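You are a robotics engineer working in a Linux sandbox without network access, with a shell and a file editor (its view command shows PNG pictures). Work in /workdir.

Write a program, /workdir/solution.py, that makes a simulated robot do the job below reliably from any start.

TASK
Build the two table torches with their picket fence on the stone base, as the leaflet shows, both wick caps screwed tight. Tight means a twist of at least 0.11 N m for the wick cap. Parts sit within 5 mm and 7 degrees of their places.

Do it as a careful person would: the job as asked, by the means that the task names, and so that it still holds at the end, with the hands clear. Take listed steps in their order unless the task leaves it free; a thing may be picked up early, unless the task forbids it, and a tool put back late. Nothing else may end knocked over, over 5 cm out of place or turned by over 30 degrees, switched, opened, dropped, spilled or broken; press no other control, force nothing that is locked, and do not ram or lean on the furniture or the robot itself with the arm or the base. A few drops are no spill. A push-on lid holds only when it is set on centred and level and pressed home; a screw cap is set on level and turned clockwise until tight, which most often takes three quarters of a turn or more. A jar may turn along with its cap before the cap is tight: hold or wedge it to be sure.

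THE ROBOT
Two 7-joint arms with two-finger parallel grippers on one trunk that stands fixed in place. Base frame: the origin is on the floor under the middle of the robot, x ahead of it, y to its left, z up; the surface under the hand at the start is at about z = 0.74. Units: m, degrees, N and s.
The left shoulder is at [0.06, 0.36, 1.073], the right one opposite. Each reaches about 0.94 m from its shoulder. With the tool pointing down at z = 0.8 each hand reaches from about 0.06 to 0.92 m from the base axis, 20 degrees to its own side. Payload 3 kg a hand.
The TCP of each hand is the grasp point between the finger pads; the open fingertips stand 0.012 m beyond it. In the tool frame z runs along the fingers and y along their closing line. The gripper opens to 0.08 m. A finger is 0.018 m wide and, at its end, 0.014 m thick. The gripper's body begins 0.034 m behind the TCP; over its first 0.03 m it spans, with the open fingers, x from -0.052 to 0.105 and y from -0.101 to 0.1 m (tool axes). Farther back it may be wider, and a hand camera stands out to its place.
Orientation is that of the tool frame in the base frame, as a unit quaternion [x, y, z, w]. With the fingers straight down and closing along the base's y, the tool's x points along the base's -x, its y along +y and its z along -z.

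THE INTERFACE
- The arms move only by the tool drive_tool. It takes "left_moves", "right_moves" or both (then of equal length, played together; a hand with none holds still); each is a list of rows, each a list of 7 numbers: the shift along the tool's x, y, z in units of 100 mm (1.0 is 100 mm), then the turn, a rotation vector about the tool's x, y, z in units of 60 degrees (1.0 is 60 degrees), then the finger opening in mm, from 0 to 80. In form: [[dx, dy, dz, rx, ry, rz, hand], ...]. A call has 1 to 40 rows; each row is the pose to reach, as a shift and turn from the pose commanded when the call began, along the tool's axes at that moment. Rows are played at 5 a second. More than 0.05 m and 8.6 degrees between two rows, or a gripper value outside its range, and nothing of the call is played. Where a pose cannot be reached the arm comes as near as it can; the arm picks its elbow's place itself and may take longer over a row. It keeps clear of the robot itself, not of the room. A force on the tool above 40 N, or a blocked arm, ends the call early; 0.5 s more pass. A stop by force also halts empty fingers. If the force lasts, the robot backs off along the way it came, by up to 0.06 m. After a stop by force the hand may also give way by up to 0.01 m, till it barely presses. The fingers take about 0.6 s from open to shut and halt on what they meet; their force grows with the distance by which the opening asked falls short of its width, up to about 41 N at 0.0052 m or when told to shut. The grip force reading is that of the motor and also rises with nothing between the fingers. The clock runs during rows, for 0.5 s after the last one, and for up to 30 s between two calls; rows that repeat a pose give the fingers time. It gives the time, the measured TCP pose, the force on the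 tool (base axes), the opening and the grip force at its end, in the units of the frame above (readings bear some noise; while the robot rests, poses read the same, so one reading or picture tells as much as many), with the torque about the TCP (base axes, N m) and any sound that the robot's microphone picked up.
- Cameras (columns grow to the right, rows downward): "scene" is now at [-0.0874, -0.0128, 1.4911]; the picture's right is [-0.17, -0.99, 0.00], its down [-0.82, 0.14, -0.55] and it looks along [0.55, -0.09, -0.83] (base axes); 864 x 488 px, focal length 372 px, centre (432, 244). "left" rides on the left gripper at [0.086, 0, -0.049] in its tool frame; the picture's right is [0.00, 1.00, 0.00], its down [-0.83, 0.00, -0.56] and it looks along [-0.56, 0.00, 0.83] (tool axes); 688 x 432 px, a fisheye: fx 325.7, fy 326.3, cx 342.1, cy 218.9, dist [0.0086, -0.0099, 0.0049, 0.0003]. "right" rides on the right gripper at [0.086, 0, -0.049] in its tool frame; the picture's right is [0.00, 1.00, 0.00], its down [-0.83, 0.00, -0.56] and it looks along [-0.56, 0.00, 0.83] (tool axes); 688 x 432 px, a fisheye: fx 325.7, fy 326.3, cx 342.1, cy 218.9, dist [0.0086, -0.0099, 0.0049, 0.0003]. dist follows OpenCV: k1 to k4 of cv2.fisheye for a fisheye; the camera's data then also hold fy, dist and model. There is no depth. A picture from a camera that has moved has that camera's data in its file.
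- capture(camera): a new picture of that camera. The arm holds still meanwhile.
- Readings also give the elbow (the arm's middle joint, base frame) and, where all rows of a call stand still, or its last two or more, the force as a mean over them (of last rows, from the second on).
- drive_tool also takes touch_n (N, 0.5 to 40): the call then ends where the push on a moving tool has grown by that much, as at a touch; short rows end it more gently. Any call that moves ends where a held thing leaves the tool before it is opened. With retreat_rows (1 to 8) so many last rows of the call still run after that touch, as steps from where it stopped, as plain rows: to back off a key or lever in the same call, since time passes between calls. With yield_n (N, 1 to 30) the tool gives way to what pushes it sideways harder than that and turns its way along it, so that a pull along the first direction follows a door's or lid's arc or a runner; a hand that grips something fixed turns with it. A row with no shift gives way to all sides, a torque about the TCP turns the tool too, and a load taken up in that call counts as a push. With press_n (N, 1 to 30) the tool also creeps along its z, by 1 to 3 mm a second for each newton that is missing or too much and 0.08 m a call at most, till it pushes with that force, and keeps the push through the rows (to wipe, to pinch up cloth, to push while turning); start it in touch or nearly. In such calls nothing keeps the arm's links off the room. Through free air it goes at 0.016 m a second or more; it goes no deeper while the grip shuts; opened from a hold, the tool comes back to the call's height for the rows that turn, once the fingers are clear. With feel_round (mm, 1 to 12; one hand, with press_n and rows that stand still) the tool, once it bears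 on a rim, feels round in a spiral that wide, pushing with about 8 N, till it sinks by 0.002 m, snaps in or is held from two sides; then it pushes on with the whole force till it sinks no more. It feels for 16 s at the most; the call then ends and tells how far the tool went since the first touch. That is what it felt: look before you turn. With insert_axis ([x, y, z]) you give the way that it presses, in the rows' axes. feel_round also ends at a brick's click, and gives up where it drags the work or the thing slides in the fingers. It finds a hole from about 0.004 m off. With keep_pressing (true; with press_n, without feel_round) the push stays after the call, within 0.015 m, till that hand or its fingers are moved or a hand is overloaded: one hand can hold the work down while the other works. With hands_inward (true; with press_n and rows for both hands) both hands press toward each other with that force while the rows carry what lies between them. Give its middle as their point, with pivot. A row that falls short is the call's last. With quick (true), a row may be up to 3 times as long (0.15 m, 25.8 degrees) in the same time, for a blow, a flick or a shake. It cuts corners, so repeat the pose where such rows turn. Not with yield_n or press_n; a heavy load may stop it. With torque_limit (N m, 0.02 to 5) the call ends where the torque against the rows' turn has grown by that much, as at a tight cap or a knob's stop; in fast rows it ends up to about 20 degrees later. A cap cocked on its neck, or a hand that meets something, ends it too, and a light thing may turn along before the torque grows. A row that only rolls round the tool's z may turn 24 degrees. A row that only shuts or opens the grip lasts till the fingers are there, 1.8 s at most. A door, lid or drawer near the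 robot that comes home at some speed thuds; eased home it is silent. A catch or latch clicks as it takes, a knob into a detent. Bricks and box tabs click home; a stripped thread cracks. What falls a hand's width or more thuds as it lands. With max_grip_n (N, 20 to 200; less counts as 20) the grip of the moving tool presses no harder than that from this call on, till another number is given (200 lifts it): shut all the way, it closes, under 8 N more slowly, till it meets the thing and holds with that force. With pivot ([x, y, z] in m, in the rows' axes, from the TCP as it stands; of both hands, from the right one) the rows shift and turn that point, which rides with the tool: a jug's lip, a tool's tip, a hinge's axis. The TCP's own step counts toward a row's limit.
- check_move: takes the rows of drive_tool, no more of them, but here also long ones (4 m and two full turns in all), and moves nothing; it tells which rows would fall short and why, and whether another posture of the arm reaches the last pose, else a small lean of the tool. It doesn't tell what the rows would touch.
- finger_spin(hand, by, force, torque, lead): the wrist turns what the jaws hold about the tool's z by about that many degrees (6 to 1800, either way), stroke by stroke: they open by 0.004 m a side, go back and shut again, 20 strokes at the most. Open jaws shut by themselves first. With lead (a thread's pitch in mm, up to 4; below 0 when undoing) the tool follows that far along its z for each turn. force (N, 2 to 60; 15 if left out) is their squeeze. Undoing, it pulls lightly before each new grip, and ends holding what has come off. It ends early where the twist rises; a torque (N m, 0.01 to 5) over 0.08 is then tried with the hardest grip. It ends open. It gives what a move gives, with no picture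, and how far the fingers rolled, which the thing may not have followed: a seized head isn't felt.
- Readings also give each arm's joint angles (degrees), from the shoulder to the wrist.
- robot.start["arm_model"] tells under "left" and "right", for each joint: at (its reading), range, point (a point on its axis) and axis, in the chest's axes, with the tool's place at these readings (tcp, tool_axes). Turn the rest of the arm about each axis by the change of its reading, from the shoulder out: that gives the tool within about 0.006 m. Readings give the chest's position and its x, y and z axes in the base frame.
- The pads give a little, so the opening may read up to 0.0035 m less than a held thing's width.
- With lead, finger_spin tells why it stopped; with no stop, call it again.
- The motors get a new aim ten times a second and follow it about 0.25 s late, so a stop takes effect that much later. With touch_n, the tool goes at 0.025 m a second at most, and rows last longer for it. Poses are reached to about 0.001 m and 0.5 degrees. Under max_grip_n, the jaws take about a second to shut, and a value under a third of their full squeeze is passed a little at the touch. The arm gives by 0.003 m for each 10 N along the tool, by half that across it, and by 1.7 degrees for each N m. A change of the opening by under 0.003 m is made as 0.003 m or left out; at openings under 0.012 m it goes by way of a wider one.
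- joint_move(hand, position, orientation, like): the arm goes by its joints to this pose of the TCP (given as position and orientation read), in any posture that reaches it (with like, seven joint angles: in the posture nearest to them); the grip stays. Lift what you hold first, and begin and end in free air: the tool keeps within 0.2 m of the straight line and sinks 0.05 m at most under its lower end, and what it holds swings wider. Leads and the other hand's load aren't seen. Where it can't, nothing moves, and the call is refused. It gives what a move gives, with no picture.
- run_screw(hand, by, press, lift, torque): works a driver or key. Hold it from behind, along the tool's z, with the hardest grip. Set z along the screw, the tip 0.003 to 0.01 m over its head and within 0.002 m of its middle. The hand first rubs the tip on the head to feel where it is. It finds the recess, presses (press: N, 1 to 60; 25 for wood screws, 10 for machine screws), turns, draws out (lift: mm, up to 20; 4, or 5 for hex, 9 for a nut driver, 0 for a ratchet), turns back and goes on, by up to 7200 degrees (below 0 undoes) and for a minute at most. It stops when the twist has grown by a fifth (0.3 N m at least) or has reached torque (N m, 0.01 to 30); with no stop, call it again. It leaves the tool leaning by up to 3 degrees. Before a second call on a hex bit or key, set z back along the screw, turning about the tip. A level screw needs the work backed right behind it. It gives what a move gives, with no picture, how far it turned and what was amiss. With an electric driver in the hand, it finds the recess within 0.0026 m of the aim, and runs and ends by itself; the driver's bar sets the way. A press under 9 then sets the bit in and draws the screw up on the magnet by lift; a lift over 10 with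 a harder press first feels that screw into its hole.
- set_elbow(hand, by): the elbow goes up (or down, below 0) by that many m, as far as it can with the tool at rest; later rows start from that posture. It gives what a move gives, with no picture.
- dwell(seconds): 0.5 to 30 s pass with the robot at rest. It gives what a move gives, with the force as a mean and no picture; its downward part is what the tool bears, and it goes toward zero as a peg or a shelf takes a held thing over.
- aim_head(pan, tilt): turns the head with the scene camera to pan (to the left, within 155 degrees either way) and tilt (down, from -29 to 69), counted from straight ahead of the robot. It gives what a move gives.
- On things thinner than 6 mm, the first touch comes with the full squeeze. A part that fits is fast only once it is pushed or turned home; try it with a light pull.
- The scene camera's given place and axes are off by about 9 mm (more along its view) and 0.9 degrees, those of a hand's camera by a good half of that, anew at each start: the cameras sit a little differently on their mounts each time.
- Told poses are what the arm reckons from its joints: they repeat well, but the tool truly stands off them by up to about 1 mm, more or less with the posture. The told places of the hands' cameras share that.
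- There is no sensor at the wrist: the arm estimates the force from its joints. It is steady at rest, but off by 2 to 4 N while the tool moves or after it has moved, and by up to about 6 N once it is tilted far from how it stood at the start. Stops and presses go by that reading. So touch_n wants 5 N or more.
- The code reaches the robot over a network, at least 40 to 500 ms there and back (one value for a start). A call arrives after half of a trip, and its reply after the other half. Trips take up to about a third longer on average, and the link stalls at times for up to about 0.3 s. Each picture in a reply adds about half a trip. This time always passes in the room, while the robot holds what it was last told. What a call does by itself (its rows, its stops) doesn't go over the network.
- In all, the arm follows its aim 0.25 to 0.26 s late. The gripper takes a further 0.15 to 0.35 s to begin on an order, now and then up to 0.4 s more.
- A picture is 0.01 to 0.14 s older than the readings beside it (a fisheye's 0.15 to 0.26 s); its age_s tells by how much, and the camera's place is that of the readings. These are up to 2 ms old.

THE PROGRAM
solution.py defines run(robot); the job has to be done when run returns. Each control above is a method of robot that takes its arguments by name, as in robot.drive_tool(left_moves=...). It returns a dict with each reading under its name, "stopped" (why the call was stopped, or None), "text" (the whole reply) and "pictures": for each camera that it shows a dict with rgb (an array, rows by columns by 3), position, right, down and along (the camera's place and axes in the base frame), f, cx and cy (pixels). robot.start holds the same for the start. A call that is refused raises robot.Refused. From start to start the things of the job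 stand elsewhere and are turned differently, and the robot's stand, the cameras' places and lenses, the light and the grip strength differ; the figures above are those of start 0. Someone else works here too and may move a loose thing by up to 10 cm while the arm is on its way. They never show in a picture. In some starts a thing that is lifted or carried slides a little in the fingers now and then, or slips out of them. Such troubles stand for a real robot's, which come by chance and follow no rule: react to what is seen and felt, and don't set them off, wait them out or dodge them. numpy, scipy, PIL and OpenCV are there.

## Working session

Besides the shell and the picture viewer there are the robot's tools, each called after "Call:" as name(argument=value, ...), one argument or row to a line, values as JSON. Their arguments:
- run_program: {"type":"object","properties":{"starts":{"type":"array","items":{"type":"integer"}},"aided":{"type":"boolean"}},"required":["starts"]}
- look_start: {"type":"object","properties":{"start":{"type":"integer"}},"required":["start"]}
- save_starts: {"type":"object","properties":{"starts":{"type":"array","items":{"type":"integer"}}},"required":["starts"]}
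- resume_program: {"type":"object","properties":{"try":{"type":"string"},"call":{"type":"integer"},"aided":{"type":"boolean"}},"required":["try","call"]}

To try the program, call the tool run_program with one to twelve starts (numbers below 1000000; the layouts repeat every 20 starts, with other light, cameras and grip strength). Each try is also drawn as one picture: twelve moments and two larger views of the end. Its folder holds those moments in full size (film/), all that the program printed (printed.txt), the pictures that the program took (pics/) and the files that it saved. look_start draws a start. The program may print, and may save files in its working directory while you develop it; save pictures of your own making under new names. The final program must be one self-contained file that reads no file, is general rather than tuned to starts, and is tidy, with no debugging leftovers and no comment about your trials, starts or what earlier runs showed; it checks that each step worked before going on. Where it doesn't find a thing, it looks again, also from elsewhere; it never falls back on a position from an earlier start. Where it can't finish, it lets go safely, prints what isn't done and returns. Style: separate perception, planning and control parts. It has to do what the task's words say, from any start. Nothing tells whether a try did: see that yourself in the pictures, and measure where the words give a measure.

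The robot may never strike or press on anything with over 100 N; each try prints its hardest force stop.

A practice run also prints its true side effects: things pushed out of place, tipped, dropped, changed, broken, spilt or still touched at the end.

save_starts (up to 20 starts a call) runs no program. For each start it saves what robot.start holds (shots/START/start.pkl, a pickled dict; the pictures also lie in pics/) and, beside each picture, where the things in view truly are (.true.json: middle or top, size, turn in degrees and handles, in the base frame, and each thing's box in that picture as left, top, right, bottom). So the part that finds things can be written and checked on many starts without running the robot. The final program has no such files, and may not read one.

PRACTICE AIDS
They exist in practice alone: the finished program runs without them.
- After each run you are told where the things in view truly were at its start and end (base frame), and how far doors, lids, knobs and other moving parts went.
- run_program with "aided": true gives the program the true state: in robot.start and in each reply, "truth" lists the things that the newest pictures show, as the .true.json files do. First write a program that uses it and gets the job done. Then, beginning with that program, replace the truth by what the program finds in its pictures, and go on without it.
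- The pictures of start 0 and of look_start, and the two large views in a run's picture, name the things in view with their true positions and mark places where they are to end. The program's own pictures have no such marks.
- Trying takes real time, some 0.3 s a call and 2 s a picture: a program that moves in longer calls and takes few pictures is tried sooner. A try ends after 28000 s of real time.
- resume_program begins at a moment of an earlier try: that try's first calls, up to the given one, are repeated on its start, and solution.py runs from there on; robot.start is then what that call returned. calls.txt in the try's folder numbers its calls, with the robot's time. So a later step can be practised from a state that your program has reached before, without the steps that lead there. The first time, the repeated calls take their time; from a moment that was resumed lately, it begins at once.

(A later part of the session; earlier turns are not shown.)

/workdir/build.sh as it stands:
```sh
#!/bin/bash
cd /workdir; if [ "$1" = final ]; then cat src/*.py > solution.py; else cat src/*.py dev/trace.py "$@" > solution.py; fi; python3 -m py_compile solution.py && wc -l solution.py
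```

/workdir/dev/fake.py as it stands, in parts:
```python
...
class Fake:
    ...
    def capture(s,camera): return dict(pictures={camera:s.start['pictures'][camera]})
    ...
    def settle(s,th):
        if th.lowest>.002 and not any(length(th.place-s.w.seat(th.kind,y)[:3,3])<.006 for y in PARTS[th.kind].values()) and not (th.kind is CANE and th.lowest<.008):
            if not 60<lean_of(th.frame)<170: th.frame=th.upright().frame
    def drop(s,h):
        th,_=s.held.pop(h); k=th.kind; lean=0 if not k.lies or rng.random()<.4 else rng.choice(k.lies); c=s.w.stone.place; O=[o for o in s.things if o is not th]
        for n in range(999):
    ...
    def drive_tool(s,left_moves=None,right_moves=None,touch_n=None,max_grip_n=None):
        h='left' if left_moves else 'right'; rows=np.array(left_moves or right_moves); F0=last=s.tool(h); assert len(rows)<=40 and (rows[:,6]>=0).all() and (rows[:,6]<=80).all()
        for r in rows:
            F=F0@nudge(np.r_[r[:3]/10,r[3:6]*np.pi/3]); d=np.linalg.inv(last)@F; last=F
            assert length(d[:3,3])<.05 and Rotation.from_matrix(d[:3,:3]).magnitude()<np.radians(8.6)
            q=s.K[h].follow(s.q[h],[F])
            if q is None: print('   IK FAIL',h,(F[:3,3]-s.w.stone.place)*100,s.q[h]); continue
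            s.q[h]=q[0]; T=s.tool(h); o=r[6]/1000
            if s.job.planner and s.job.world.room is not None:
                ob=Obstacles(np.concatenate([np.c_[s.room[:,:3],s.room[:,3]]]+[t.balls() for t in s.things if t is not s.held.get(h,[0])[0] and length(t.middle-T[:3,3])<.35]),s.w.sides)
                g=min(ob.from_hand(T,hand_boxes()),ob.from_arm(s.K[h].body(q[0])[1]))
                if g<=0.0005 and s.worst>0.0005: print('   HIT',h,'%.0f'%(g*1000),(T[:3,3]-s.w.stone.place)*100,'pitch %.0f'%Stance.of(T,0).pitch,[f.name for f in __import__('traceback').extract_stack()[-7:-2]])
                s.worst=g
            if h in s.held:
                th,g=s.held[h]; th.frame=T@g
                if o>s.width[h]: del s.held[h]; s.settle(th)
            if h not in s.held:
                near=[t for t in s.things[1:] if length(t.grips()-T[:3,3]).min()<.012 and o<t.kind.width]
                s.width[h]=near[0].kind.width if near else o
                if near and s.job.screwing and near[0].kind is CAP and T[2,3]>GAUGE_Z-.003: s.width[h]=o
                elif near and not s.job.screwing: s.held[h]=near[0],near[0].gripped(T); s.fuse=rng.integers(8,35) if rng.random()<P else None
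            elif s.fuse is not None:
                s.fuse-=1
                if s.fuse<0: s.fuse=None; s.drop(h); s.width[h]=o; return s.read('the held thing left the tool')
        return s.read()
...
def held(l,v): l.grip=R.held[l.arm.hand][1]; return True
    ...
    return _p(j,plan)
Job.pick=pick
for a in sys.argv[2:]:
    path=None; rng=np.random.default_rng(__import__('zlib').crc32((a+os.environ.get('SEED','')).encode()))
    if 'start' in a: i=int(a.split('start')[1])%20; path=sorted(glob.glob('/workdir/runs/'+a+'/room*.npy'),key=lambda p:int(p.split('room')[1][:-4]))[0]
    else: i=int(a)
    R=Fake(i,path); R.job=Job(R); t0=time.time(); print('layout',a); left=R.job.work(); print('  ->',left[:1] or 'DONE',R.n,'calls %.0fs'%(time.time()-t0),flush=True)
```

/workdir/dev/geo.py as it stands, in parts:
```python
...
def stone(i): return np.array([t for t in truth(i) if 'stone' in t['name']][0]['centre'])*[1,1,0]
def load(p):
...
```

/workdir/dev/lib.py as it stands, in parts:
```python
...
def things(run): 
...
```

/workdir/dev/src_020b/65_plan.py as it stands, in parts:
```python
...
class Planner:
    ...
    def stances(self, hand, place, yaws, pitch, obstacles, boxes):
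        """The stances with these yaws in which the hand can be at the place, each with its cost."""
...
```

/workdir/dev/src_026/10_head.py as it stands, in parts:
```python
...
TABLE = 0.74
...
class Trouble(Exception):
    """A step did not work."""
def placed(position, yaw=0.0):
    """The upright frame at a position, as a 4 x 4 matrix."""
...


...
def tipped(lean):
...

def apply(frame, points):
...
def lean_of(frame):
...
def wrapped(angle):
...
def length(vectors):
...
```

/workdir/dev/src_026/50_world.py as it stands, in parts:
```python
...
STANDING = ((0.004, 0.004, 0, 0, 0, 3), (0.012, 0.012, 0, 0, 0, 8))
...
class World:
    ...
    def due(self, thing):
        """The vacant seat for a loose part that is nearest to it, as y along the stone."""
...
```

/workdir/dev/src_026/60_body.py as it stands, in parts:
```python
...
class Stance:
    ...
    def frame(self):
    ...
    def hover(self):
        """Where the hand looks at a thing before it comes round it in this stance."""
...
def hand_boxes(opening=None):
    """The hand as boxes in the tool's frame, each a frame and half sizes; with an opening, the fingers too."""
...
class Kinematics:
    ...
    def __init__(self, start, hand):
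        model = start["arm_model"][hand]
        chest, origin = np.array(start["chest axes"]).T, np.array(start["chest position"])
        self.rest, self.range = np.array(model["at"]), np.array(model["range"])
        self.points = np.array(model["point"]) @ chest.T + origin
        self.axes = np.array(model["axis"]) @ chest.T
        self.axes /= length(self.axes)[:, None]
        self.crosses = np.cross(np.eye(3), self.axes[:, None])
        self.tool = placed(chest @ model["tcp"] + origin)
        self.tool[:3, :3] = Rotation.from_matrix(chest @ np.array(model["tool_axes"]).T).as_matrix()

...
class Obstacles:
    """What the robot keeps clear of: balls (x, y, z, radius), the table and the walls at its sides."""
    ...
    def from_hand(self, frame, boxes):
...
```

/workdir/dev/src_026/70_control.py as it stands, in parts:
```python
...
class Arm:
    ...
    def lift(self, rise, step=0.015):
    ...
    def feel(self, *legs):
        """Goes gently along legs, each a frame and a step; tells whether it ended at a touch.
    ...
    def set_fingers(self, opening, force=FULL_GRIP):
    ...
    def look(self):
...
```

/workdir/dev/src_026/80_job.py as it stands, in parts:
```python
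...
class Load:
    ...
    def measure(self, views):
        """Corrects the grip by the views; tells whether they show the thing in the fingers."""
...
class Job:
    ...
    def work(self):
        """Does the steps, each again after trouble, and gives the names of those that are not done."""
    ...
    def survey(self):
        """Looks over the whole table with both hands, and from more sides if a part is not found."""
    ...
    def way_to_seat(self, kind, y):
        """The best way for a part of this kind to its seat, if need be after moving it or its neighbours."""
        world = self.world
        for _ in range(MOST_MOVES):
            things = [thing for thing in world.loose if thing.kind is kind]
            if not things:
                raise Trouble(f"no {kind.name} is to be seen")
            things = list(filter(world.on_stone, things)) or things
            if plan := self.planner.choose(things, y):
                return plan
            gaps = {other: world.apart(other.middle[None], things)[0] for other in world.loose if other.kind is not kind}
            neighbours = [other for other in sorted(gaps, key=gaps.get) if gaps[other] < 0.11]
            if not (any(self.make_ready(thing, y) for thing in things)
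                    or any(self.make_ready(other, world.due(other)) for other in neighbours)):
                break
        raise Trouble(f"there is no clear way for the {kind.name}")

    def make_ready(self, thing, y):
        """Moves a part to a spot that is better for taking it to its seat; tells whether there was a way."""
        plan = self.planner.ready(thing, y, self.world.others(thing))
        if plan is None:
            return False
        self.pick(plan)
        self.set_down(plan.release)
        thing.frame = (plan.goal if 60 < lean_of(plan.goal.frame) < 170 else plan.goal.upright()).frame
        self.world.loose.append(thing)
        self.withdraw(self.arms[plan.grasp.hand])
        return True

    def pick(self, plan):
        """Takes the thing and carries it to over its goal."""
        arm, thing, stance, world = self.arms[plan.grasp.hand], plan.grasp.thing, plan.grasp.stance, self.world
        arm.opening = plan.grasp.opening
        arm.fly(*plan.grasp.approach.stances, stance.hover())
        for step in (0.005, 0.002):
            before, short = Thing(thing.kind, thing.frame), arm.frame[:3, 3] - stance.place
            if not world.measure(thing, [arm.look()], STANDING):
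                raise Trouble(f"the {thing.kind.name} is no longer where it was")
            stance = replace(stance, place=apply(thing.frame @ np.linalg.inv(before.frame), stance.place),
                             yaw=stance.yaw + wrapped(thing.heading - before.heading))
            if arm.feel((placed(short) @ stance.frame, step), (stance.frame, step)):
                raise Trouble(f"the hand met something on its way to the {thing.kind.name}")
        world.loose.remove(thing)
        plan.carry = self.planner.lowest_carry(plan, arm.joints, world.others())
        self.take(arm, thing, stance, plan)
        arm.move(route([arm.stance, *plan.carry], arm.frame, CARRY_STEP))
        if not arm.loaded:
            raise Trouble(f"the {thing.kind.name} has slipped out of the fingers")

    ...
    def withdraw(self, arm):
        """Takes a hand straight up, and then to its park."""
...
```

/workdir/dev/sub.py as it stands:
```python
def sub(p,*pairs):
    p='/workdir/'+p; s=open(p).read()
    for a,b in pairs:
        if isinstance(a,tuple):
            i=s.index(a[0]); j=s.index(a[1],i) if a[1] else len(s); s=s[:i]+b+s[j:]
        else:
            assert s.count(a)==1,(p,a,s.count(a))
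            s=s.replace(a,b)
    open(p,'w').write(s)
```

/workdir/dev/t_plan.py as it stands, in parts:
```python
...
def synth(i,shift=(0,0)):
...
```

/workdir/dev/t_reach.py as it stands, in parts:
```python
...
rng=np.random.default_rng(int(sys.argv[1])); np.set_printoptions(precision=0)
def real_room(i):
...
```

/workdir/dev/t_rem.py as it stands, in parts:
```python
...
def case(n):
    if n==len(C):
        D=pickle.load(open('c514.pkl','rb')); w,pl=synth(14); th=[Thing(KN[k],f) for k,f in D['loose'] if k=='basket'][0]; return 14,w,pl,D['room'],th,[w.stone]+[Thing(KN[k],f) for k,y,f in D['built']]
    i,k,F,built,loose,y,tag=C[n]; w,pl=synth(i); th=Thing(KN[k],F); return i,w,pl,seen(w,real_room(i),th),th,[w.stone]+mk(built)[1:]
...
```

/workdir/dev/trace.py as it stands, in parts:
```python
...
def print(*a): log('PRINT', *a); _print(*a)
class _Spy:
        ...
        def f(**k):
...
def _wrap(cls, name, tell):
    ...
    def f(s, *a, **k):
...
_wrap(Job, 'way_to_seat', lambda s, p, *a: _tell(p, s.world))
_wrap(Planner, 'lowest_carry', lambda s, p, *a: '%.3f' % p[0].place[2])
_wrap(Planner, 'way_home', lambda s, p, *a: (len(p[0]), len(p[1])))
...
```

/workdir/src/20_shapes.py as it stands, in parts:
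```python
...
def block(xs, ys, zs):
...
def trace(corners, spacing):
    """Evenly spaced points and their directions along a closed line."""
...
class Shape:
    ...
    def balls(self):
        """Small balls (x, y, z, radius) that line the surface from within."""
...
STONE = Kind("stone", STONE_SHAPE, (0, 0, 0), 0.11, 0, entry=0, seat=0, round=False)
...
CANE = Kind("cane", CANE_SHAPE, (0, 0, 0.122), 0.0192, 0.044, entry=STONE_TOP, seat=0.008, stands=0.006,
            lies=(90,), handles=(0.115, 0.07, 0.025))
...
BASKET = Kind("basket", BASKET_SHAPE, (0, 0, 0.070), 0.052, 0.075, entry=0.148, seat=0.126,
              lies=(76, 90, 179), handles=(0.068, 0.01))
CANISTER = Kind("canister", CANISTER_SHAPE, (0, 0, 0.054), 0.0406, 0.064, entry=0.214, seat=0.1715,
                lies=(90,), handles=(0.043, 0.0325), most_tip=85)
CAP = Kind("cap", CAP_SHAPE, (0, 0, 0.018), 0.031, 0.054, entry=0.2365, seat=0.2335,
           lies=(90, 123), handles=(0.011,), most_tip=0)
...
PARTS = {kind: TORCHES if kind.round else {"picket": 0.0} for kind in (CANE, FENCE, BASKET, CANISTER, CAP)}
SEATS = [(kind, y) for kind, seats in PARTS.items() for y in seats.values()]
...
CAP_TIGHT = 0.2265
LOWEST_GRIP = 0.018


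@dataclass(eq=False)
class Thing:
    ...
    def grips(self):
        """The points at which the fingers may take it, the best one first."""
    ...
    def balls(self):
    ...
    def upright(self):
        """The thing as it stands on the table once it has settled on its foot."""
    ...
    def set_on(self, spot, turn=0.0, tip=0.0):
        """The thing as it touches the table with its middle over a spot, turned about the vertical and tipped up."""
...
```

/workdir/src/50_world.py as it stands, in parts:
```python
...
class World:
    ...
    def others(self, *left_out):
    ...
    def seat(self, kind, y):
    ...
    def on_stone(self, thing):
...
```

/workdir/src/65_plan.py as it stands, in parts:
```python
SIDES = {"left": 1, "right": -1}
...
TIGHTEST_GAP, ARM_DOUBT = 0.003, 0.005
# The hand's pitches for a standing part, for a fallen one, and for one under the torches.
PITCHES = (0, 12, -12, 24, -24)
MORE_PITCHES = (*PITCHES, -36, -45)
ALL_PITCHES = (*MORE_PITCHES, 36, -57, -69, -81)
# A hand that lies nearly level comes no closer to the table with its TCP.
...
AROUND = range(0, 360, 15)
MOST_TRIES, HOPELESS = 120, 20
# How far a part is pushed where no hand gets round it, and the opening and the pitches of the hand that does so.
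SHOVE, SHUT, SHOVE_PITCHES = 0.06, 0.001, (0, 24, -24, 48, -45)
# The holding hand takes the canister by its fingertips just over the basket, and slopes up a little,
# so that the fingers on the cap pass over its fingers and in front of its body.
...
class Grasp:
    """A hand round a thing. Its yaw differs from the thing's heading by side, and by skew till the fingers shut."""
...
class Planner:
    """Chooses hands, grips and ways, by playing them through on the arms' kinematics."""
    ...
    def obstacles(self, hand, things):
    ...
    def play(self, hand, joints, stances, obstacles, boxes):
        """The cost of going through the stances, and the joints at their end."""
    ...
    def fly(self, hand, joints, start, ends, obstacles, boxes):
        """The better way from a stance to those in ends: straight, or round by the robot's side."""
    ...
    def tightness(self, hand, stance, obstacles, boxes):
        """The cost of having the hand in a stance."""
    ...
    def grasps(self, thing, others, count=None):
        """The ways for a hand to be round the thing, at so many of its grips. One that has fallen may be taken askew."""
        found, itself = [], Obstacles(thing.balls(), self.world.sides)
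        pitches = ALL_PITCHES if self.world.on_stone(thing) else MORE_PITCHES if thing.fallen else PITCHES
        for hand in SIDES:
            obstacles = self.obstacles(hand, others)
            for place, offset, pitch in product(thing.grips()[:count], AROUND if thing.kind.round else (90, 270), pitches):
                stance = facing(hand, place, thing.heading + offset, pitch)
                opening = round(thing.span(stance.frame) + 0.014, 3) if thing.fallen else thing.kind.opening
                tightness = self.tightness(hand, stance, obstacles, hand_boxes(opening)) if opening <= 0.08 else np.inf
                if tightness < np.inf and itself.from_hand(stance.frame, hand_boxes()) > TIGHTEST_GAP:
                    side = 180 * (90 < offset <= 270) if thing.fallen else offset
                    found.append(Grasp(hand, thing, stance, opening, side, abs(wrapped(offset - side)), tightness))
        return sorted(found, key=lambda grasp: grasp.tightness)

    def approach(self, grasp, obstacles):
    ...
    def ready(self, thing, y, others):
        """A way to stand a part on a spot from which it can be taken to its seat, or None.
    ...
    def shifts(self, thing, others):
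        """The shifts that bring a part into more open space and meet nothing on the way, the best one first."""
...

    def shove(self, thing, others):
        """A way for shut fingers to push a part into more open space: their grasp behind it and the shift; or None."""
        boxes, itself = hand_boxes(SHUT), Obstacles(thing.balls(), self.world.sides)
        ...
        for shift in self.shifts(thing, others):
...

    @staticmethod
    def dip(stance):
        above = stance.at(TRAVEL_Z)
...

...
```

```bash
cd /workdir/dev; python3 - <<'EOF'
from sub import sub
sub('src/80_job.py',
("""                    or any(self.make_ready(other, world.due(other)) for other in neighbours)):
""","""                    or any(self.make_ready(other, world.due(other)) for other in neighbours)
                    or any(self.shove(thing) for thing in things)):
"""),
(("    def pick(self, plan):","        plan.carry = self.planner.lowest_carry"),
'''    def shove(self, thing):
        """Pushes a part out of a tight place with shut fingers; tells whether there was a way."""
        plan = self.planner.shove(thing, self.world.others(thing))
        if plan is None:
            return False
        grasp, shift = plan
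        arm, start = self.arms[grasp.hand], self.reach(grasp, steps=(0.005,))
        arm.feel((placed(shift) @ start.frame, 0.003))
        arm.feel((start.frame, 0.005), (start.hover().frame, 0.005))
        arm.set_fingers(thing.kind.opening)
        self.withdraw(arm)
        self.survey()
        return True

    def reach(self, grasp, steps):
        """Brings a hand to a thing, with a new look at it before each leg; gives the stance that the hand has then."""
        arm, thing, stance = self.arms[grasp.hand], grasp.thing, grasp.stance
        arm.opening = grasp.opening
        arm.fly(*grasp.approach.stances, stance.hover())
        for step in steps:
            before, short = Thing(thing.kind, thing.frame), arm.frame[:3, 3] - stance.place
            if not self.world.measure(thing, [arm.look()], STANDING):
                raise Trouble(f"the {thing.kind.name} is no longer where it was")
            stance = replace(stance, place=apply(thing.frame @ np.linalg.inv(before.frame), stance.place),
                             yaw=stance.yaw + wrapped(thing.heading - before.heading))
            if arm.feel((placed(short) @ stance.frame, step), (stance.frame, step)):
                raise Trouble(f"the hand met something on its way to the {thing.kind.name}")
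        return stance

    def pick(self, plan):
        """Takes the thing and carries it to over its goal."""
        arm, thing, world = self.arms[plan.grasp.hand], plan.grasp.thing, self.world
        stance = self.reach(plan.grasp, steps=(0.005, 0.002))
        world.loose.remove(thing)
'''))
sub('src/65_plan.py',
(("    def shove(self, thing, others):","    @staticmethod\n    def dip"),
'''    def behind(self, thing, shift):
        """The grasps in which shut fingers stand just behind a part that they are to push by this shift."""
        itself = Obstacles(thing.balls(), self.world.sides)
        middle = np.r_[thing.middle[:2], max(TABLE + LOWEST_GRIP, thing.fallen * itself.tops[0] - LOWEST_GRIP)]
        places = middle - np.outer(np.arange(0.03, 0.12, 0.01), shift / length(shift))
        for hand, yaw, pitch in product(SIDES, AROUND[::2], SHOVE_PITCHES):
            for stance in (facing(hand, place, yaw, pitch) for place in places):
                if itself.from_hand(stance.frame, hand_boxes(SHUT)) > 0.004:
                    yield Grasp(hand, thing, stance, SHUT, 0, 0, abs(pitch) / 40 + abs(stance.yaw) / 400)
                    break

    def shove(self, thing, others):
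        """A way to push a part that is loose on the table into more open space: a grasp and its shift; or None."""
        if self.world.on_stone(thing) or thing.kind is CANE and not thing.fallen:
            return None
        boxes = hand_boxes(SHUT)
        around, with_it = ({hand: self.obstacles(hand, things) for hand in SIDES} for things in (others, [*others, thing]))
        for shift in self.shifts(thing, others):
            shift = shift * (1 + SHOVE_PLAY / SHOVE)
            ways = {grasp: [grasp.stance, replace(grasp.stance, place=grasp.stance.place + shift)]
                    for grasp in self.behind(thing, shift)}
            for grasp, way in ways.items():
                grasp.tightness += sum(self.tightness(grasp.hand, stance, around[grasp.hand], boxes) for stance in way)
            for grasp in sorted(ways, key=lambda grasp: grasp.tightness):
                if grasp.tightness < np.inf and self.approach(grasp, with_it[grasp.hand]).cost < np.inf:
                    way = [grasp.approach.stances[-1], grasp.stance.hover(), *ways[grasp]]
                    if self.play(grasp.hand, grasp.approach.joints, way, around[grasp.hand], boxes)[0] < np.inf:
                        return grasp, shift
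        return None

'''),
("""# How far a part is pushed where no hand gets round it, and the opening and the pitches of the hand that does so.
SHOVE, SHUT, SHOVE_PITCHES = 0.06, 0.001, (0, 24, -24, 48, -45)
""","""# How far a part is pushed where no hand gets round it, and how far the hand goes before it touches.
SHOVE, SHOVE_PLAY = 0.06, 0.012
SHUT, SHOVE_PITCHES = 0.001, (0, 24, -24, 48, -45)
"""))
EOF
cat lib.py | head -30; cat t_reach.py; ls maps; cat t_map.py
```

```text
import glob,json,os,sys,time,pickle
for _f in sorted(glob.glob('/workdir/src/*.py')): exec(compile(open(_f).read(),_f,'exec'))
np.set_printoptions(precision=4, suppress=True, linewidth=200)
from sheet import sheet
def pic(p):
    c=json.load(open(p[:-4]+'.json')); c['rgb']=cv2.imread(p)[:,:,::-1].copy(); return c
CAM=np.eye(4); CAM[:3,:3]=np.array([[0,1,0],[-.8276,0,-.5613],[-.5613,0,.8276]]).T; CAM[:3,3]=[.086,0,-.049]
def vload(p):
    v=View(pic(p)); v.name=p
    if 'scene' not in p: v.tool=v.told@np.linalg.inv(CAM)
    return v
def draw(view,items,scale=1,crop=None,hiders=()):
    im=cv2.resize(view.rgb[:,:,::-1],None,fx=scale,fy=scale,interpolation=cv2.INTER_CUBIC); allp=[]
    for k,(shape,frame) in enumerate(items):
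        px,_,_=edge_rows(shape,frame,view,hiders,frame); px=(px+.5)*scale-.5; allp.append(px)
        for x,y in px: cv2.circle(im,(int(x*16),int(y*16)),14 if scale>1 else 8,[(255,0,255),(255,255,0),(0,0,255)][k%3],-1,cv2.LINE_AA,4)
    if crop:
        P=np.concatenate(allp)
        if len(P)==0: P=np.zeros((1,2))
        c=((P.min(0)+P.max(0))/2).astype(int); im=cv2.getRectSubPix(im,crop,(float(c[0]),float(c[1])))
    return im[::-1,::-1].copy() if view.fisheye is not None else im
def things(run): 
    T={}
    for t in json.load(open(run+'/truth.json')): T.setdefault(t['name'].split()[-1],[]).append(t)
    return T
def hand_views(run,h): return [vload(p) for p in sorted(glob.glob(f'{run}/pics/*_{h}.png')) if '/000_' not in p]
def calibrated(run):
    T=things(run); c=np.array(T['stone'][0]['centre']); F=placed([c[0],c[1],TABLE]); out={}
    for h in ('left','right'):
        V=hand_views(run,h)
# t_reach.py seed layouts : share of dropped parts for which no grasp can be approached
from t_plan import *
import lib, collections
rng=np.random.default_rng(int(sys.argv[1])); np.set_printoptions(precision=0)
def real_room(i):
    if os.path.exists('/workdir/dev/maps/%d.npy'%i): return np.load('/workdir/dev/maps/%d.npy'%i)
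    for r in sorted(glob.glob('/workdir/runs/02[0-9]*'),reverse=True):
        R=sorted(glob.glob(r+'/room*.npy'),key=lambda p:int(p.split('room')[1][:-4]))
        if int(r.split('start')[1])%20==i and R: return np.load(R[0]).astype(float)
def dropped(w,k):
    c=w.stone.place; two=[t for t in w.loose if t.kind is k]; rng.shuffle(two); old=two[0]; order=list(PARTS); j=order.index(k); second=rng.random()<.5
    y=-HOLE_Y if second else HOLE_Y
    built=[w.stone]+[Thing(q,w.seat(q,a)) for q in order[:j] for a in PARTS[q].values()]+[Thing(k,w.seat(k,HOLE_Y))]*second
    loose=[t for t in w.loose if order.index(t.kind)>j]+[two[1]]*(not second)
    u=np.clip(rng.uniform(-.6,1.2),0,1); lean=0 if rng.random()<.5 else rng.choice(k.lies)
    for n in range(300):
        at=old.place[:2]+u*(w.seat(k,y)[:2,3]-old.place[:2])+rng.normal(size=2)*((.045 if lean else .02)+n*.0005)
        th=Thing(k,tipped(lean)).set_on(at,rng.uniform(-180,180))
        if w.on_stone(th):
            if np.abs((th.middle-c)[:2]/[.05,.115]).max()>1: continue
            th.frame[2,3]+=STONE_TOP+.001
        B=th.balls()
        if min(o.shape.distance(apply(np.linalg.inv(o.frame),B[:,:3])).min() for o in built+loose)>.0 and cdist(B[:,:2],w.room[w.room[:,2]<.8,:2]).min()>.003 and th.middle[0]>c[0]-.18: break
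    return th,built,loose,y
def ok(pl,th,others):
    ob={h:pl.obstacles(h,others) for h in SIDES}
    return any(pl.approach(g,ob[g.hand]).cost<np.inf for g in pl.grasps(th,others))
if __name__=='__main__':
  N=collections.Counter()
  for i in map(int,sys.argv[2:]):
    w,pl=synth(i); c=w.stone.place; true=w.room; room=real_room(i)
    if room is None: continue
    for k in (CANE,BASKET,BASKET,CANISTER,CANISTER,CAP,CAP)*2:
        w.room=room; th,built,loose,y=dropped(w,k); N['all']+=1
        if ok(pl,th,built): continue
        N['none']+=1; P=lib.PITCHES; lib.PITCHES=MORE_PITCHES; a=ok(pl,th,built); w.room=true; b=ok(pl,th,built); lib.PITCHES=P; N['pitch']+=a; N['true']+=b
        print(i,c[0].round(2),k.name,'l%.0f h%.0f z%.0f'%(lean_of(th.frame),th.heading,th.lowest*1000),(th.middle-c)[:2]*100,'pitch'*a,'true'*b,flush=True)
  print(N)
0.npy
1.npy
10.npy
11.npy
12.npy
13.npy
14.npy
15.npy
16.npy
17.npy
18.npy
19.npy
2.npy
3.npy
4.npy
5.npy
6.npy
7.npy
8.npy
9.npy
# t_map.py runs : map_room offline, with the leaflet's error
from t_after import *
from geo import truth
np.set_printoptions(precision=1)
def plot(w,room):
    c=w.stone.place; im=np.zeros((600,1300,3),np.uint8)
    for x,y,z,_ in room[np.argsort(room[:,2])]:
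        h=int(np.clip((z-.74)/.3,0,1)*170); cv2.circle(im,(int(650-(y-c[1])*1000),int(400-(x-c[0])*1000)),4,[int(v) for v in cv2.cvtColor(np.uint8([[[h,255,255]]]),cv2.COLOR_HSV2BGR)[0,0]],-1)
    for t in w.others():
        for x,y,z,_ in t.balls(): cv2.circle(im,(int(650-(y-c[1])*1000),int(400-(x-c[0])*1000)),1,(255,255,255),-1)
    return im
ims=[]
for a in sys.argv[1:]:
  for run in sorted(glob.glob('/workdir/runs/'+a)):
    if not os.path.exists(run+'/fits.json') or '# find_parts' not in open(run+'/log.txt').read(): continue
    i=int(run.split('start')[1])%20; t=[t for t in truth(i) if 'leaflet' in t['name']]; F=placed([*t[0]['centre'][:2],TABLE],t[0]['yaw']+90)@placed([-.0965,0,0]) if t else np.eye(4)
    n=[int(l[1:].split()[0]) for l in open(run+'/log.txt') if '# find_parts' in l][0]; w,V=survey_at(run,n); w.find_parts(V); t0=time.time()
    w.map_room(V,[vload(p) for p in glob.glob(run+'/pics/*scene.png')]); L=w.bystanders.get(LEAFLET); B=w.bystanders.get(BALL)
    print(run[-11:],'%.0fs'%(time.time()-t0),len(w.room),L and '%s %.1f'%(apply(np.linalg.inv(F),L.place)[:2]*1000,yaw_of(L.frame)-yaw_of(F)),'ball',B and '%s %.1f sup %.2f'%((B.place-w.stone.place-[.15,.38,0])*1000,yaw_of(B.frame),w.rate(B,V,SPOTTED_LARGE)),flush=True)
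    np.save('/workdir/dev/maps/%d.npy'%i,w.room); ims.append(plot(w,w.room))
sheet(ims[:4],'/workdir/view/a.png',cols=2)
```

```bash
cd /workdir/dev; (timeout 560 python3 t_map.py '024_*' > o1.txt 2>&1 &) ; timeout 560 python3 t_map.py '023_*' '022_start20*' 022_start210 022_start215 > o2.txt 2>&1; sleep 5; cat o1.txt o2.txt
```

```text
24_start400 9s 3883 [2.9 0. ] -0.6 ball [-0.6 -0.   0. ] 5.8 sup 0.73
24_start402 9s 3902 [4.9 0.7] -0.0 ball [-1.4 -0.6  0. ] 3.8 sup 0.75
24_start405 10s 4044 [ 3.2 -1. ] -0.1 ball [0.8 1.4 0. ] 6.6 sup 0.74
24_start406 10s 3981 [ 2.9 -0.2] 0.2 ball [-0.8 -1.3  0. ] 3.7 sup 0.71
24_start408 9s 3860 [4.4 0.7] -0.3 ball [-1.  -0.5  0. ] 3.6 sup 0.74
24_start409 8s 3961 [2.  1.4] -0.4 ball [-1.  -0.1  0. ] 4.9 sup 0.75
24_start411 11s 3939 [ 3.2 -0.4] 0.2 ball [ 0.1 -0.4  0. ] 6.5 sup 0.74
24_start414 9s 3866 [2.7 0.5] -0.4 ball [0.5 0.1 0. ] 6.8 sup 0.74
24_start416 7s 3764 [ 3.5 -2. ] 0.4 ball [0.2 0.4 0. ] 5.7 sup 0.70
24_start417 9s 3919 [ 2.5 -0.9] 0.3 ball [-0.   1.7  0. ] 5.9 sup 0.70
24_start418 8s 3798 [ 953.5 -292. ] -20.0 ball None
24_start419 11s 3775 [3.2 1.8] -0.3 ball [-1.2  0.8  0. ] 5.4 sup 0.65
23_start301 10s 3744 [2.7 0.2] -0.1 ball [-0.1 -0.1  0. ] 5.7 sup 0.76
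23_start306 9s 4018 [ 2.5 -0.9] 0.1 ball [0.2 0.4 0. ] 6.3 sup 0.69
23_start312 9s 3960 [4.1 2. ] -0.1 ball [0.  1.2 0. ] 5.7 sup 0.72
23_start313 9s 3951 [3.  0.4] -0.2 ball [-0.4  0.1  0. ] 4.4 sup 0.72
23_start317 9s 4094 [ 2.6 -1.8] 0.2 ball [-0.9 -0.1  0. ] 5.3 sup 0.73
22_start200 9s 3660 [ 4.  -0.1] -0.6 ball [-0.4 -0.1  0. ] 4.9 sup 0.74
22_start203 8s 3628 [ 4.6 -1.2] 0.3 ball [-0.3 -0.4  0. ] 6.7 sup 0.71
22_start204 10s 3775 [ 4.3 -1.7] -0.1 ball [-1.3 -0.8  0. ] 3.9 sup 0.70
22_start207 12s 3815 [ 807.  -283.1] -0.7 ball [-1.3 -0.2  0. ] 1.7 sup 0.76
22_start209 7s 3951 [4.4 1.5] -0.2 ball [-0.5 -0.4  0. ] 6.6 sup 0.74
22_start210 6s 3815 [3.4 1.3] -0.1 ball [-1.2 -0.4  0. ] 5.1 sup 0.77
22_start215 6s 3909 [ 2.8 -0.2] -0.6 ball [0.2 0.4 0. ] 6.8 sup 0.71
```

```bash
cd /workdir/dev; python3 - <<'EOF'
from sub import sub
sub('dev/fake.py',
("            if h in s.held:\n                th,g=s.held[h]; th.frame=T@g\n",
"""            if abs(o-SHUT)<1e-6 and h not in s.held:
                mv=(F@np.linalg.inv(d))[:3,3]; mv=(F[:3,3]-mv)*[1,1,0]
                for t in s.things[1:]:
                    n=0
                    while length(mv)>1e-4 and n<8 and Obstacles(t.balls(),s.w.sides).from_hand(T,hand_boxes(SHUT)[4:8])<=0: t.frame=placed(mv/length(mv)*.001)@t.frame; n+=1
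            if h in s.held:
                th,g=s.held[h]; th.frame=T@g
"""),
("            if not 60<lean_of(th.frame)<170: th.frame=th.upright().frame\n","            if not 60<lean_of(th.frame)<170: th.frame=th.upright().frame\n        elif th.kind is CANE and lean_of(th.frame)>170: th.frame=th.upright().frame\n"),
("Job.pick=pick\n","""Job.pick=pick
_sh=Job.shove
def shove(j,th):
    t=min((t for t in R.things if t.kind is th.kind),key=lambda t:length(t.middle-th.middle)); a=t.middle.copy(); t0=time.time(); r=_sh(j,th); print('   SHOVE',th.kind.name,r,(a-R.w.stone.place)[:2]*100,(t.middle-a)[:2]*100,'%.0fs'%(time.time()-t0)); R.block.discard(t) if r else 0; return r
Job.shove=shove; BLOCK=float(os.environ.get('BLOCK',0)); _g=Planner.grasps
def grasps(p,th,*a): return [] if any(length(t.middle-th.middle)<.002 for t in R.block) else _g(p,th,*a)
Planner.grasps=grasps; _dr=Fake.drop
def drop(s,h):
    th=s.held[h][0]; _dr(s,h)
    if rng.random()<BLOCK and not s.w.on_stone(th): s.block.add(th)
Fake.drop=drop
"""),
("    R=Fake(i,path); R.job","    R=Fake(i,path); R.block=set(); R.job"))
EOF
(BLOCK=1 timeout 570 python3 fake.py .12 0 1 2 3 > fa.txt 2>&1 &); BLOCK=1 timeout 570 python3 fake.py .12 10 11 12 14 > fb.txt 2>&1; sleep 3; cut -c1-190 fa.txt fb.txt
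```

```text
layout 0
   DROP fence l0 [-13.   5.   4.]
Trying to fit the picket fence: the held thing left the tool.
   HIT left 0 [-11.   9.   2.] pitch -0 ['<genexpr>', 'shove', 'shove', 'feel', 'drive']
   SHOVE fence True [-13.   5.] [-0. -1.] 2s
  -> DONE 256 calls 42s
layout 1
   IK FAIL right [-14. -21.  14.] [-31. -71.  87. 166.  83.  72. 104.]
   DROP cap l123 [  1. -20.   1.]
Trying to fit the left cap: the held thing left the tool.
   SHOVE cap True [  1. -20.] [-6. -3.] 2s
   ready cap [ -5. -22.] l123 -> [ -8. -25.] l123 cost 2.2
  -> DONE 262 calls 80s
layout 10
  -> DONE 211 calls 34s
layout 11
  -> DONE 213 calls 25s
```

```bash
cd /workdir/dev; (BLOCK=1 timeout 200 python3 -u fake.py .12 2 > fa.txt 2>&1 &); BLOCK=1 timeout 200 python3 -u fake.py .12 12 > fb.txt 2>&1; sleep 3; cut -c1-190 fa.txt fb.txt
```

```text
layout 2
   DROP basket l179 [-15.  43.   4.]
Trying to fit the right basket: the held thing left the tool.
   SHOVE basket True [-15.  43.] [ 2. -6.] 1s
   SHOVE basket False [-13.  38.] [0. 0.] 0s
Trying to fit the right basket: there is no clear way for the basket.
layout 12
   DROP basket l179 [ 5. 11.  8.]
Trying to fit the left basket: the held thing left the tool.
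   SHOVE basket False [ 5. 11.] [0. 0.] 0s
Trying to fit the left basket: there is no clear way for the basket.
```

```bash
cd /workdir/dev; cat t_plan.py | head -30; cat > t_ud.py <<'EOF'
import sys; sys.argv=['x','1']
from t_reach import *
for i,at in ((2,(-.13,.38)),(0,(0,.25)),(5,(-.05,-.22)),(12,(-.1,.2)),(7,(.02,-.2))):
    w,pl=synth(i); w.room=real_room(i); c=w.stone.place
    for lean in (179,):
      for turn in (0,100):
        th=Thing(BASKET,tipped(lean)).set_on(c[:2]+at,turn)
        O=[w.stone]+[Thing(k,w.seat(k,y)) for k,y in SEATS[:3]]+[t for t in w.loose if t.kind in (CANISTER,CAP) and length(t.middle-th.middle)>.08]
        t0=time.time(); G=pl.grasps(th,O); ob={h:pl.obstacles(h,O) for h in SIDES}
        print(i,c,at,turn,'heading',th.heading,'grips',th.grips()[:,2]*1000,len(G),sum(g.skew<=15 for g in G),[(g.hand[0],g.stance.yaw,g.stance.pitch,g.opening) for g in G if g.skew<=15][:6])
        p=pl.ready(th,-.07,O); print('   ',p and (p.grasp.hand,p.grasp.stance.yaw,p.grasp.stance.pitch,p.release.yaw,p.release.pitch,lean_of(p.goal.frame),p.cost),'%.0fs'%(time.time()-t0),flush=True)
EOF
timeout 570 python3 t_ud.py
```

```text
from lib import *
from geo import start,truth,stone
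from types import SimpleNamespace as NS
LIKE=eval(os.environ.get('LIKE','(-25,-15,25,135,5,60,0)'))
def boxpts(F,sx,sy,h):
    g=np.stack(np.meshgrid(np.linspace(-sx/2,sx/2,int(sx/.01)+1),np.linspace(-sy/2,sy/2,int(sy/.01)+1),np.linspace(0,h,int(h/.01)+1)),-1).reshape(-1,3)
    g=g[(np.abs(g[:,0])>sx/2-1e-6)|(np.abs(g[:,1])>sy/2-1e-6)|(g[:,2]>h-1e-6)]; return apply(F,g)
def synth(i,shift=(0,0)):
    T={}
    for t in truth(i): t=dict(t); t['centre']=np.array(t['centre'])+[*shift,0]; T.setdefault(t['name'].split()[-1],[]).append(t)
    c=T['stone'][0]['centre']; P=[]; T.setdefault('leaflet',[dict(centre=c+[.32,-.27,0],yaw=-90,size=[.42,.193])])
    for n,h in (('leaflet',.25),('holder',.03)):
        t=T[n][0]; P.append(boxpts(placed([*t['centre'][:2],TABLE],t['yaw']),*t['size'][:2],h))
    P.append(boxpts(placed([c[0]+.15,c[1]+.38,TABLE]),.14,.22,.02)); u=np.random.default_rng(0).normal(size=(1200,3)); P.append(u/length(u)[:,None]*[.06,.095,.07]+[c[0]+.145,c[1]+.38,.80])
    rim,d=trace(np.array([(.105,.7,0),(.116,.314,0),(.2,.2,0),(.568,-.234,0),(.9,.7,0)])+[c[0],c[1],PARASOL_RIM],.012)
    P+=[rim+r*(np.cross(UP,d)+UP) for r in (0,.02,.04,.06)]
    P=np.concatenate(P); P=P[P[:,0]<c[0]+.3]
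    w=NS(room=np.c_[P,np.full(len(P),.003)],sides=(c[1]-.555,c[1]+.62),stone=Thing(STONE,true_frame('stone',T['stone'][0])))
    V=World(); V.__dict__.update(w.__dict__); w=V; w.middle=c[:2]; w.table=np.stack(np.meshgrid(np.arange(c[0]-.12,c[0]+.26,CELL),np.arange(c[1]-.475,c[1]+.54,CELL),indexing='ij'),-1).reshape(-1,2)
    w.loose=[Thing(k,true_frame(k.name,t)) for k in PARTS for t in T.get(k.name,[])]
    st=start(i); K={h:Kinematics(st,h) for h in SIDES}; parked={}
    for h in SIDES:
        q=np.array(LIKE,float); parked[h]=K[h].follow(q,glide(K[h].forward(q)[0],park_stance(h,c).frame))[-1]
    return w,Planner({h:NS(kinematics=K[h],park=park_stance(h,c),parked=parked[h]) for h in SIDES},w)
if __name__=='__main__':
  for i in map(int,sys.argv[1:]):
    w,pl=synth(i); built=[w.stone]; loose=list(w.loose); print('start',i,w.stone.place[:2],len(loose),pl.parked['right'].round())
    for k in PARTS:
        for th,y in zip(sorted([t for t in loose if t.kind is k],key=lambda t:-t.place[1]),(HOLE_Y,-HOLE_Y) if k.round else (0,)):
            goal=w.stone.frame@placed([0,y,k.seat]); loose.remove(th); t=time.time(); p=pl.to_seat(th,y,built+loose); g=p and p.grasp; h=0
2 [1. 0. 1.] (-0.13, 0.38) 0 heading -90.0 grips [760. 818.] 180 47 [('l', np.float64(-90.0), 0, np.float64(0.066)), ('l', np.float64(-90.0), 12, np.float64(0.066)), ('l', np.float64(-90.0), -12, np.float64(0.066)), ('l', np.float64(-90.0), 24, np.float64(0.065)), ('l', np.float64(-90.0), -24, np.float64(0.065)), ('l', np.float64(-90.0), -36, np.float64(0.062))]
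    None 73s
2 [1. 0. 1.] (-0.13, 0.38) 100 heading 9.999999999999995 grips [760. 818.] 179 44 [('l', np.float64(10.0), 0, np.float64(0.066)), ('l', np.float64(10.0), 12, np.float64(0.066)), ('l', np.float64(10.0), -12, np.float64(0.066)), ('l', np.float64(10.0), 24, np.float64(0.065)), ('l', np.float64(10.0), -24, np.float64(0.065)), ('l', np.float64(10.0), -36, np.float64(0.062))]
    None 72s
0 [ 0. -0.  1.] (0, 0.25) 0 heading -90.0 grips [760. 818.] 307 74 [('l', np.float64(-75.0), -45, np.float64(0.06)), ('r', np.float64(-75.0), -45, np.float64(0.06)), ('l', np.float64(90.0), -45, np.float64(0.058)), ('l', np.float64(90.0), 12, np.float64(0.066)), ('r', np.float64(90.0), 12, np.float64(0.066)), ('l', np.float64(-90.0), -12, np.float64(0.066))]
    None 136s
0 [ 0. -0.  1.] (0, 0.25) 100 heading 9.999999999999995 grips [760. 818.] 304 74 [('l', np.float64(-185.0), 0, np.float64(0.067)), ('l', np.float64(-185.0), 12, np.float64(0.067)), ('l', np.float64(-185.0), -12, np.float64(0.066)), ('l', np.float64(-185.0), 24, np.float64(0.066)), ('l', np.float64(-185.0), -24, np.float64(0.065)), ('l', np.float64(-185.0), -36, np.float64(0.061))]
    None 129s
5 [ 0. -0.  1.] (-0.05, -0.22) 0 heading -90.0 grips [760. 818.] 302 70 [('l', np.float64(-90.0), 0, np.float64(0.066)), ('l', np.float64(-90.0), -12, np.float64(0.066)), ('l', np.float64(-75.0), 0, np.float64(0.067)), ('l', np.float64(-75.0), 12, np.float64(0.066)), ('l', np.float64(-75.0), -12, np.float64(0.067)), ('l', np.float64(-75.0), 24, np.float64(0.065))]
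    None 145s
```

```bash
cd /workdir/dev; python3 - <<'EOF'
from sub import sub
sub('src/65_plan.py',
("        pitches = ALL_PITCHES if self.world.on_stone(thing) else MORE_PITCHES if thing.fallen else PITCHES\n",
"""        high = self.world.on_stone(thing) or lean_of(thing.frame) > UPSIDE_DOWN
        pitches = ALL_PITCHES if high else MORE_PITCHES if thing.fallen else PITCHES
"""),
("# The hand's pitches for a standing part, for a fallen one, and for one under the torches.","# The hand's pitches for a standing part, for a fallen one, and for one that is on the stone or upside down."),
("ALL_PITCHES = (*MORE_PITCHES, 36, -57, -69, -81)","ALL_PITCHES = (*MORE_PITCHES, 36, 45, -57, -69, -81)"))
sub('src/20_shapes.py',("LOWEST_GRIP = 0.018\n","LOWEST_GRIP = 0.018\nUPSIDE_DOWN = 170\n"))
sub('src/80_job.py',("60 < lean_of(plan.goal.frame) < 170","60 < lean_of(plan.goal.frame) < UPSIDE_DOWN"))
EOF
sed -i 's/,\[(g.hand\[0\],g.stance.yaw,g.stance.pitch,g.opening) for g in G if g.skew<=15\]\[:6\])/)/' t_ud.py; timeout 570 python3 t_ud.py
```

```text
2 [1. 0. 1.] (-0.13, 0.38) 0 heading -90.0 grips [760. 818.] 329 89
    ('left', np.float64(-75.0), 36, 75, np.float64(-54.0), np.float64(89.00000000000003), np.float64(3.1564495738909093)) 5s
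2 [1. 0. 1.] (-0.13, 0.38) 100 heading 9.999999999999995 grips [760. 818.] 328 82
    ('right', np.float64(205.0), -81, 60, np.float64(9.0), np.float64(89.00000000000003), np.float64(5.5494030876468425)) 18s
0 [ 0. -0.  1.] (0, 0.25) 0 heading -90.0 grips [760. 818.] 412 96
    ('left', np.float64(-75.0), 36, 60, np.float64(-54.0), np.float64(89.00000000000003), np.float64(2.554227666066583)) 34s
0 [ 0. -0.  1.] (0, 0.25) 100 heading 9.999999999999995 grips [760. 818.] 412 98
    ('right', np.float64(10.0), 45, -60, np.float64(-45.0), np.float64(89.00000000000003), np.float64(1.9667784064684284)) 45s
5 [ 0. -0.  1.] (-0.05, -0.22) 0 heading -90.0 grips [760. 818.] 428 87
    ('right', np.float64(-75.0), 36, 30, np.float64(-54.0), np.float64(89.00000000000003), np.float64(3.27964106555345)) 12s
5 [ 0. -0.  1.] (-0.05, -0.22) 100 heading 9.999999999999995 grips [760. 818.] 420 127
    ('left', np.float64(-5.0), 45, -45, np.float64(-45.0), np.float64(89.00000000000003), np.float64(1.6173612206675678)) 34s
12 [0. 0. 1.] (-0.1, 0.2) 0 heading -90.0 grips [760. 818.] 437 101
    ('left', np.float64(-90.0), 45, 60, np.float64(-45.0), np.float64(89.00000000000003), np.float64(0.8794164649875983)) 9s
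12 [0. 0. 1.] (-0.1, 0.2) 100 heading 9.999999999999995 grips [760. 818.] 436 113
    ('right', np.float64(10.0), 45, 120, np.float64(-45.0), np.float64(89.00000000000003), np.float64(1.2790799676425244)) 40s
7 [ 1. -0.  1.] (0.02, -0.2) 0 heading -90.0 grips [760. 818.] 269 60
    ('right', np.float64(-105.0), 36, 30, np.float64(-54.0), np.float64(89.00000000000003), np.float64(6.103059253062919)) 9s
7 [ 1. -0.  1.] (0.02, -0.2) 100 heading 9.999999999999995 grips [760. 818.] 261 82
    ('right', np.float64(25.0), 36, 0, np.float64(-54.0), np.float64(89.00000000000003), np.float64(1.6931942232666022)) 9s
```

```bash
cd /workdir; ls runs/026_start514 shots | head -50; sed -n 112,124p runs/026_start514/calls.txt | cut -c1-200; grep -nE '^\[(11[0-9]|12[0-2]) ' runs/026_start514/log.txt | grep -v '    fit' | cut -c1-220; cat dev/geo.py | head -20; cat dev/x_top.py
```

```text
runs/026_start514:
calls.txt
film
film.png
fits.json
log.txt
pics
printed.txt
room145.npy
room169.npy
room192.npy
room216.npy
room240.npy
room263.npy
room287.npy
room29.npy
solution.py

shots:
0
1
10
11
12
13
14
15
16
17
18
19
2
3
4
5
6
7
8
9
112 245.9 s drive_tool
113 246.2 s capture
114 251.4 s drive_tool
115 251.8 s capture
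116 253.8 s drive_tool
117 256.2 s drive_tool
118 258.6 s drive_tool
119 260.2 s drive_tool
120 262.1 s drive_tool
121 263.8 s drive_tool
122 265.8 s drive_tool
123 266.2 s capture
124 269.5 s drive_tool
251:[110 240]   l drive p=[ 602.5  100.  1054.5] yaw -0.2 pit -0.3 w=74.8 F=[0.3, 1.5, 1.2] j=[-8, 12, 36, 108, -8, 63, 31]
252:[110 240] # way_home (0, 0) cpu 0.0
253:[111 243]   l drive p=[ 549.8  370.1 1081.4] yaw 0.1 pit -0.2 w=74.8 F=[2.1, 1.2, -1.4] j=[-22, -11, 20, 128, 4, 62, -4]
254:[111 243] # way_to_seat l basket at [ 0. 37.] l0 y0 p0 sk0 o75 -> [ 0. -7.] l0 y0 p0 z0.936 cost 0.45 via 00 cpu 0.4
255:[112 246]   l drive p=[604.4 395.2 895.8] yaw 0.1 pit 0.3 w=74.8 F=[1.3, 2.9, 2.0] j=[-24, 15, 20, 128, -8, 37, 2]
256:[113 246]   capture left
259:[114 251]   l drive T p=[603.1 395.3 811.6] yaw 0.1 pit -0.2 w=74.8 F=[0.6, 2.6, 0.5] j=[-20, 26, 16, 128, -15, 28, 7]
260:[115 251]   capture left
263:[116 254]   l drive T p=[604.3 394.  810.7] yaw -0.3 pit 0.2 w=74.8 F=[-0.3, 2.7, 0.6] j=[-21, 26, 16, 128, -15, 28, 6]
264:[116 254] # lowest_carry 1.051 cpu 0.1
265:[117 256]   l drive p=[604.4 394.  810.8] yaw -0.3 pit 0.2 w=52.1 F=[-0.2, 2.7, 0.7] j=[-21, 26, 16, 128, -15, 28, 6]
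266:[118 259]   l drive p=[604.1 393.9 918.4] yaw -0.3 pit 0.3 w=42.1 F=[0.6, 3.9, 0.9] j=[-24, 13, 20, 128, -6, 40, 1] stopped in row 8 (left hand): the held thing left the tool
267:[118 259] PRINT Trying to fit the right basket: stopped in row 8 (left hand): the held thing left the tool; the commanded pose is now the measured one.
268:[119 260]   l drive p=[604.1 394.  918.3] yaw -0.3 pit 0.3 w=65.1 F=[0.4, 3.6, 0.6] j=[-24, 13, 20, 128, -6, 40, 1]
269:[120 262]   l drive p=[ 603.5  393.9 1055.4] yaw -0.3 pit 0.3 w=65.1 F=[0.7, 1.9, 0.5] j=[-24, 0, 20, 121, 0, 59, -4]
270:[120 262] # way_home (0, 0) cpu 0.0
271:[121 264]   l drive p=[ 550.4  370.  1079.4] yaw 0.2 pit 0.1 w=65.1 F=[1.2, 0.5, -0.4] j=[-23, -11, 20, 129, 4, 61, -4]
272:[122 266]   l drive p=[ 585.9  369.9 1079.9] yaw -0.2 pit -19.8 w=65.1 F=[0.1, 2.4, 0.1] j=[-22, 9, 22, 104, -3, 88, 1]
import numpy as np, json, pickle, cv2
np.set_printoptions(precision=4, suppress=True, linewidth=200)
def axes(c): return np.array([c['right'],c['down'],c['along']],float)
def rays(c,uv):
    uv=np.atleast_2d(np.array(uv,float))
    x=(uv[:,0]-c['cx'])/c['f']; y=(uv[:,1]-c['cy'])/c.get('fy',c['f'])
    if 'dist' in c:
        r=np.hypot(x,y)+1e-12; t=r.copy(); k=c['dist']
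        for _ in range(5): t=r/(1+k[0]*t**2+k[1]*t**4+k[2]*t**6+k[3]*t**8)
        d=np.c_[x/r*np.sin(t),y/r*np.sin(t),np.cos(t)]
    else:
        d=np.c_[x,y,np.ones_like(x)]; d/=np.linalg.norm(d,axis=1)[:,None]
    return d@axes(c)
def proj(c,P):
    q=(np.atleast_2d(P)-np.array(c['position']))@axes(c).T
    if 'dist' in c:
        r=np.hypot(q[:,0],q[:,1])+1e-12; t=np.arctan2(r,q[:,2]); k=c['dist']
        s=t*(1+k[0]*t**2+k[1]*t**4+k[2]*t**6+k[3]*t**8)/r
    else: s=1/q[:,2]
    return np.c_[c['cx']+c['f']*q[:,0]*s,c['cy']+c.get('fy',c['f'])*q[:,1]*s]
def _x(robot):
    job = Job(robot); job.survey(); w = job.world; rng = np.random.default_rng(int(robot.start['left_position'][0] * 1e5))
    for kind in (CANE, BASKET, CANISTER, CAP, CAP):
        try:
            th = [t for t in w.loose if t.kind is kind and not getattr(t, 'done', 0)][0]; th.done = 1
            plan = job.planner.aside(th, w.others(th))
            if not plan: log('NOPLAN', kind.name); continue
            job.pick(th, plan); arm = job.load.arm; r = plan.release
            tilt = replace(r, pitch=-{CANE: 20, BASKET: 32, CANISTER: 45, CAP: 60}[kind], yaw=r.yaw)
            yaw = -SIDES[arm.hand] * float(rng.uniform(60, 200)); tilt = replace(tilt, yaw=yaw).raised(.075 if kind is CAP else .015)
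            arm.fly(tilt.at(TRAVEL_Z), tilt); arm.set_fingers(kind.opening); job.load = None; th.frame = plan.goal; w.loose.append(th)
            arm.lift(.05); job.withdraw(plan)
        except Trouble as e: log('TOPPLE', e); job.clear_hands()
    look_ahead(robot); _json.dump(_S['truth'], open('truth.json', 'w'))
    job.survey(); job.make_room(); job.survey()
_run = _x
```

```bash
cd /workdir/dev; python3 - <<'EOF'
import pickle,numpy as np
c=pickle.load(open('c514.pkl','rb')); st=pickle.load(open('/workdir/shots/14/start.pkl','rb'))
print(c['stone'],[(k,y) for k,y,_ in c['built']])
open('x_r514.py','w').write('''
_AM=%r
_ST=np.array(%r); _B=%r
def _x(robot):
    robot.start=dict(robot.start); robot.start.setdefault('arm_model',_AM)
    robot.start['pictures']=dict(scene=robot.capture(camera='scene')['pictures']['scene'])
    job=Job(robot); w=job.world; KN={k.name:k for k in PARTS}
    a=job.arms['left']; a.set_fingers(.065); a.lift(.13)
    w.stone=Thing(STONE,_ST.copy()); w.built={(KN[k],y):Thing(KN[k],np.array(f)) for k,y,f in _B}
    print(job.work())
_run=_x
'''%(st['arm_model'],c['stone'].tolist(),[(k,y,f.tolist()) for k,y,f in c['built']]))
from sub import sub
sub('dev/trace.py',("_wrap(Planner, 'lowest_carry'","_wrap(Planner, 'shove', lambda s, p, th, *a: (th.kind.name, p and (p[0].hand, p[0].stance.place * 1000, p[0].stance.yaw, p[0].stance.pitch, p[1] * 1000, p[0].tightness)))\n_wrap(Planner, 'lowest_carry'"))
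EOF
cd /workdir; ./build.sh dev/x_r514.py; grep -c array dev/x_r514.py
```

```text
[[ 9.99999786e-01  6.54803540e-04  0.00000000e+00  6.00163795e-01]
 [-6.54803540e-04  9.99999786e-01  0.00000000e+00  3.05289502e-02]
 [ 0.00000000e+00  0.00000000e+00  1.00000000e+00  7.40000000e-01]
 [ 0.00000000e+00  0.00000000e+00  0.00000000e+00  1.00000000e+00]] [('cane', 0.07), ('cane', -0.07), ('fence', 0.0), ('basket', 0.07)]
2070 solution.py
2
```

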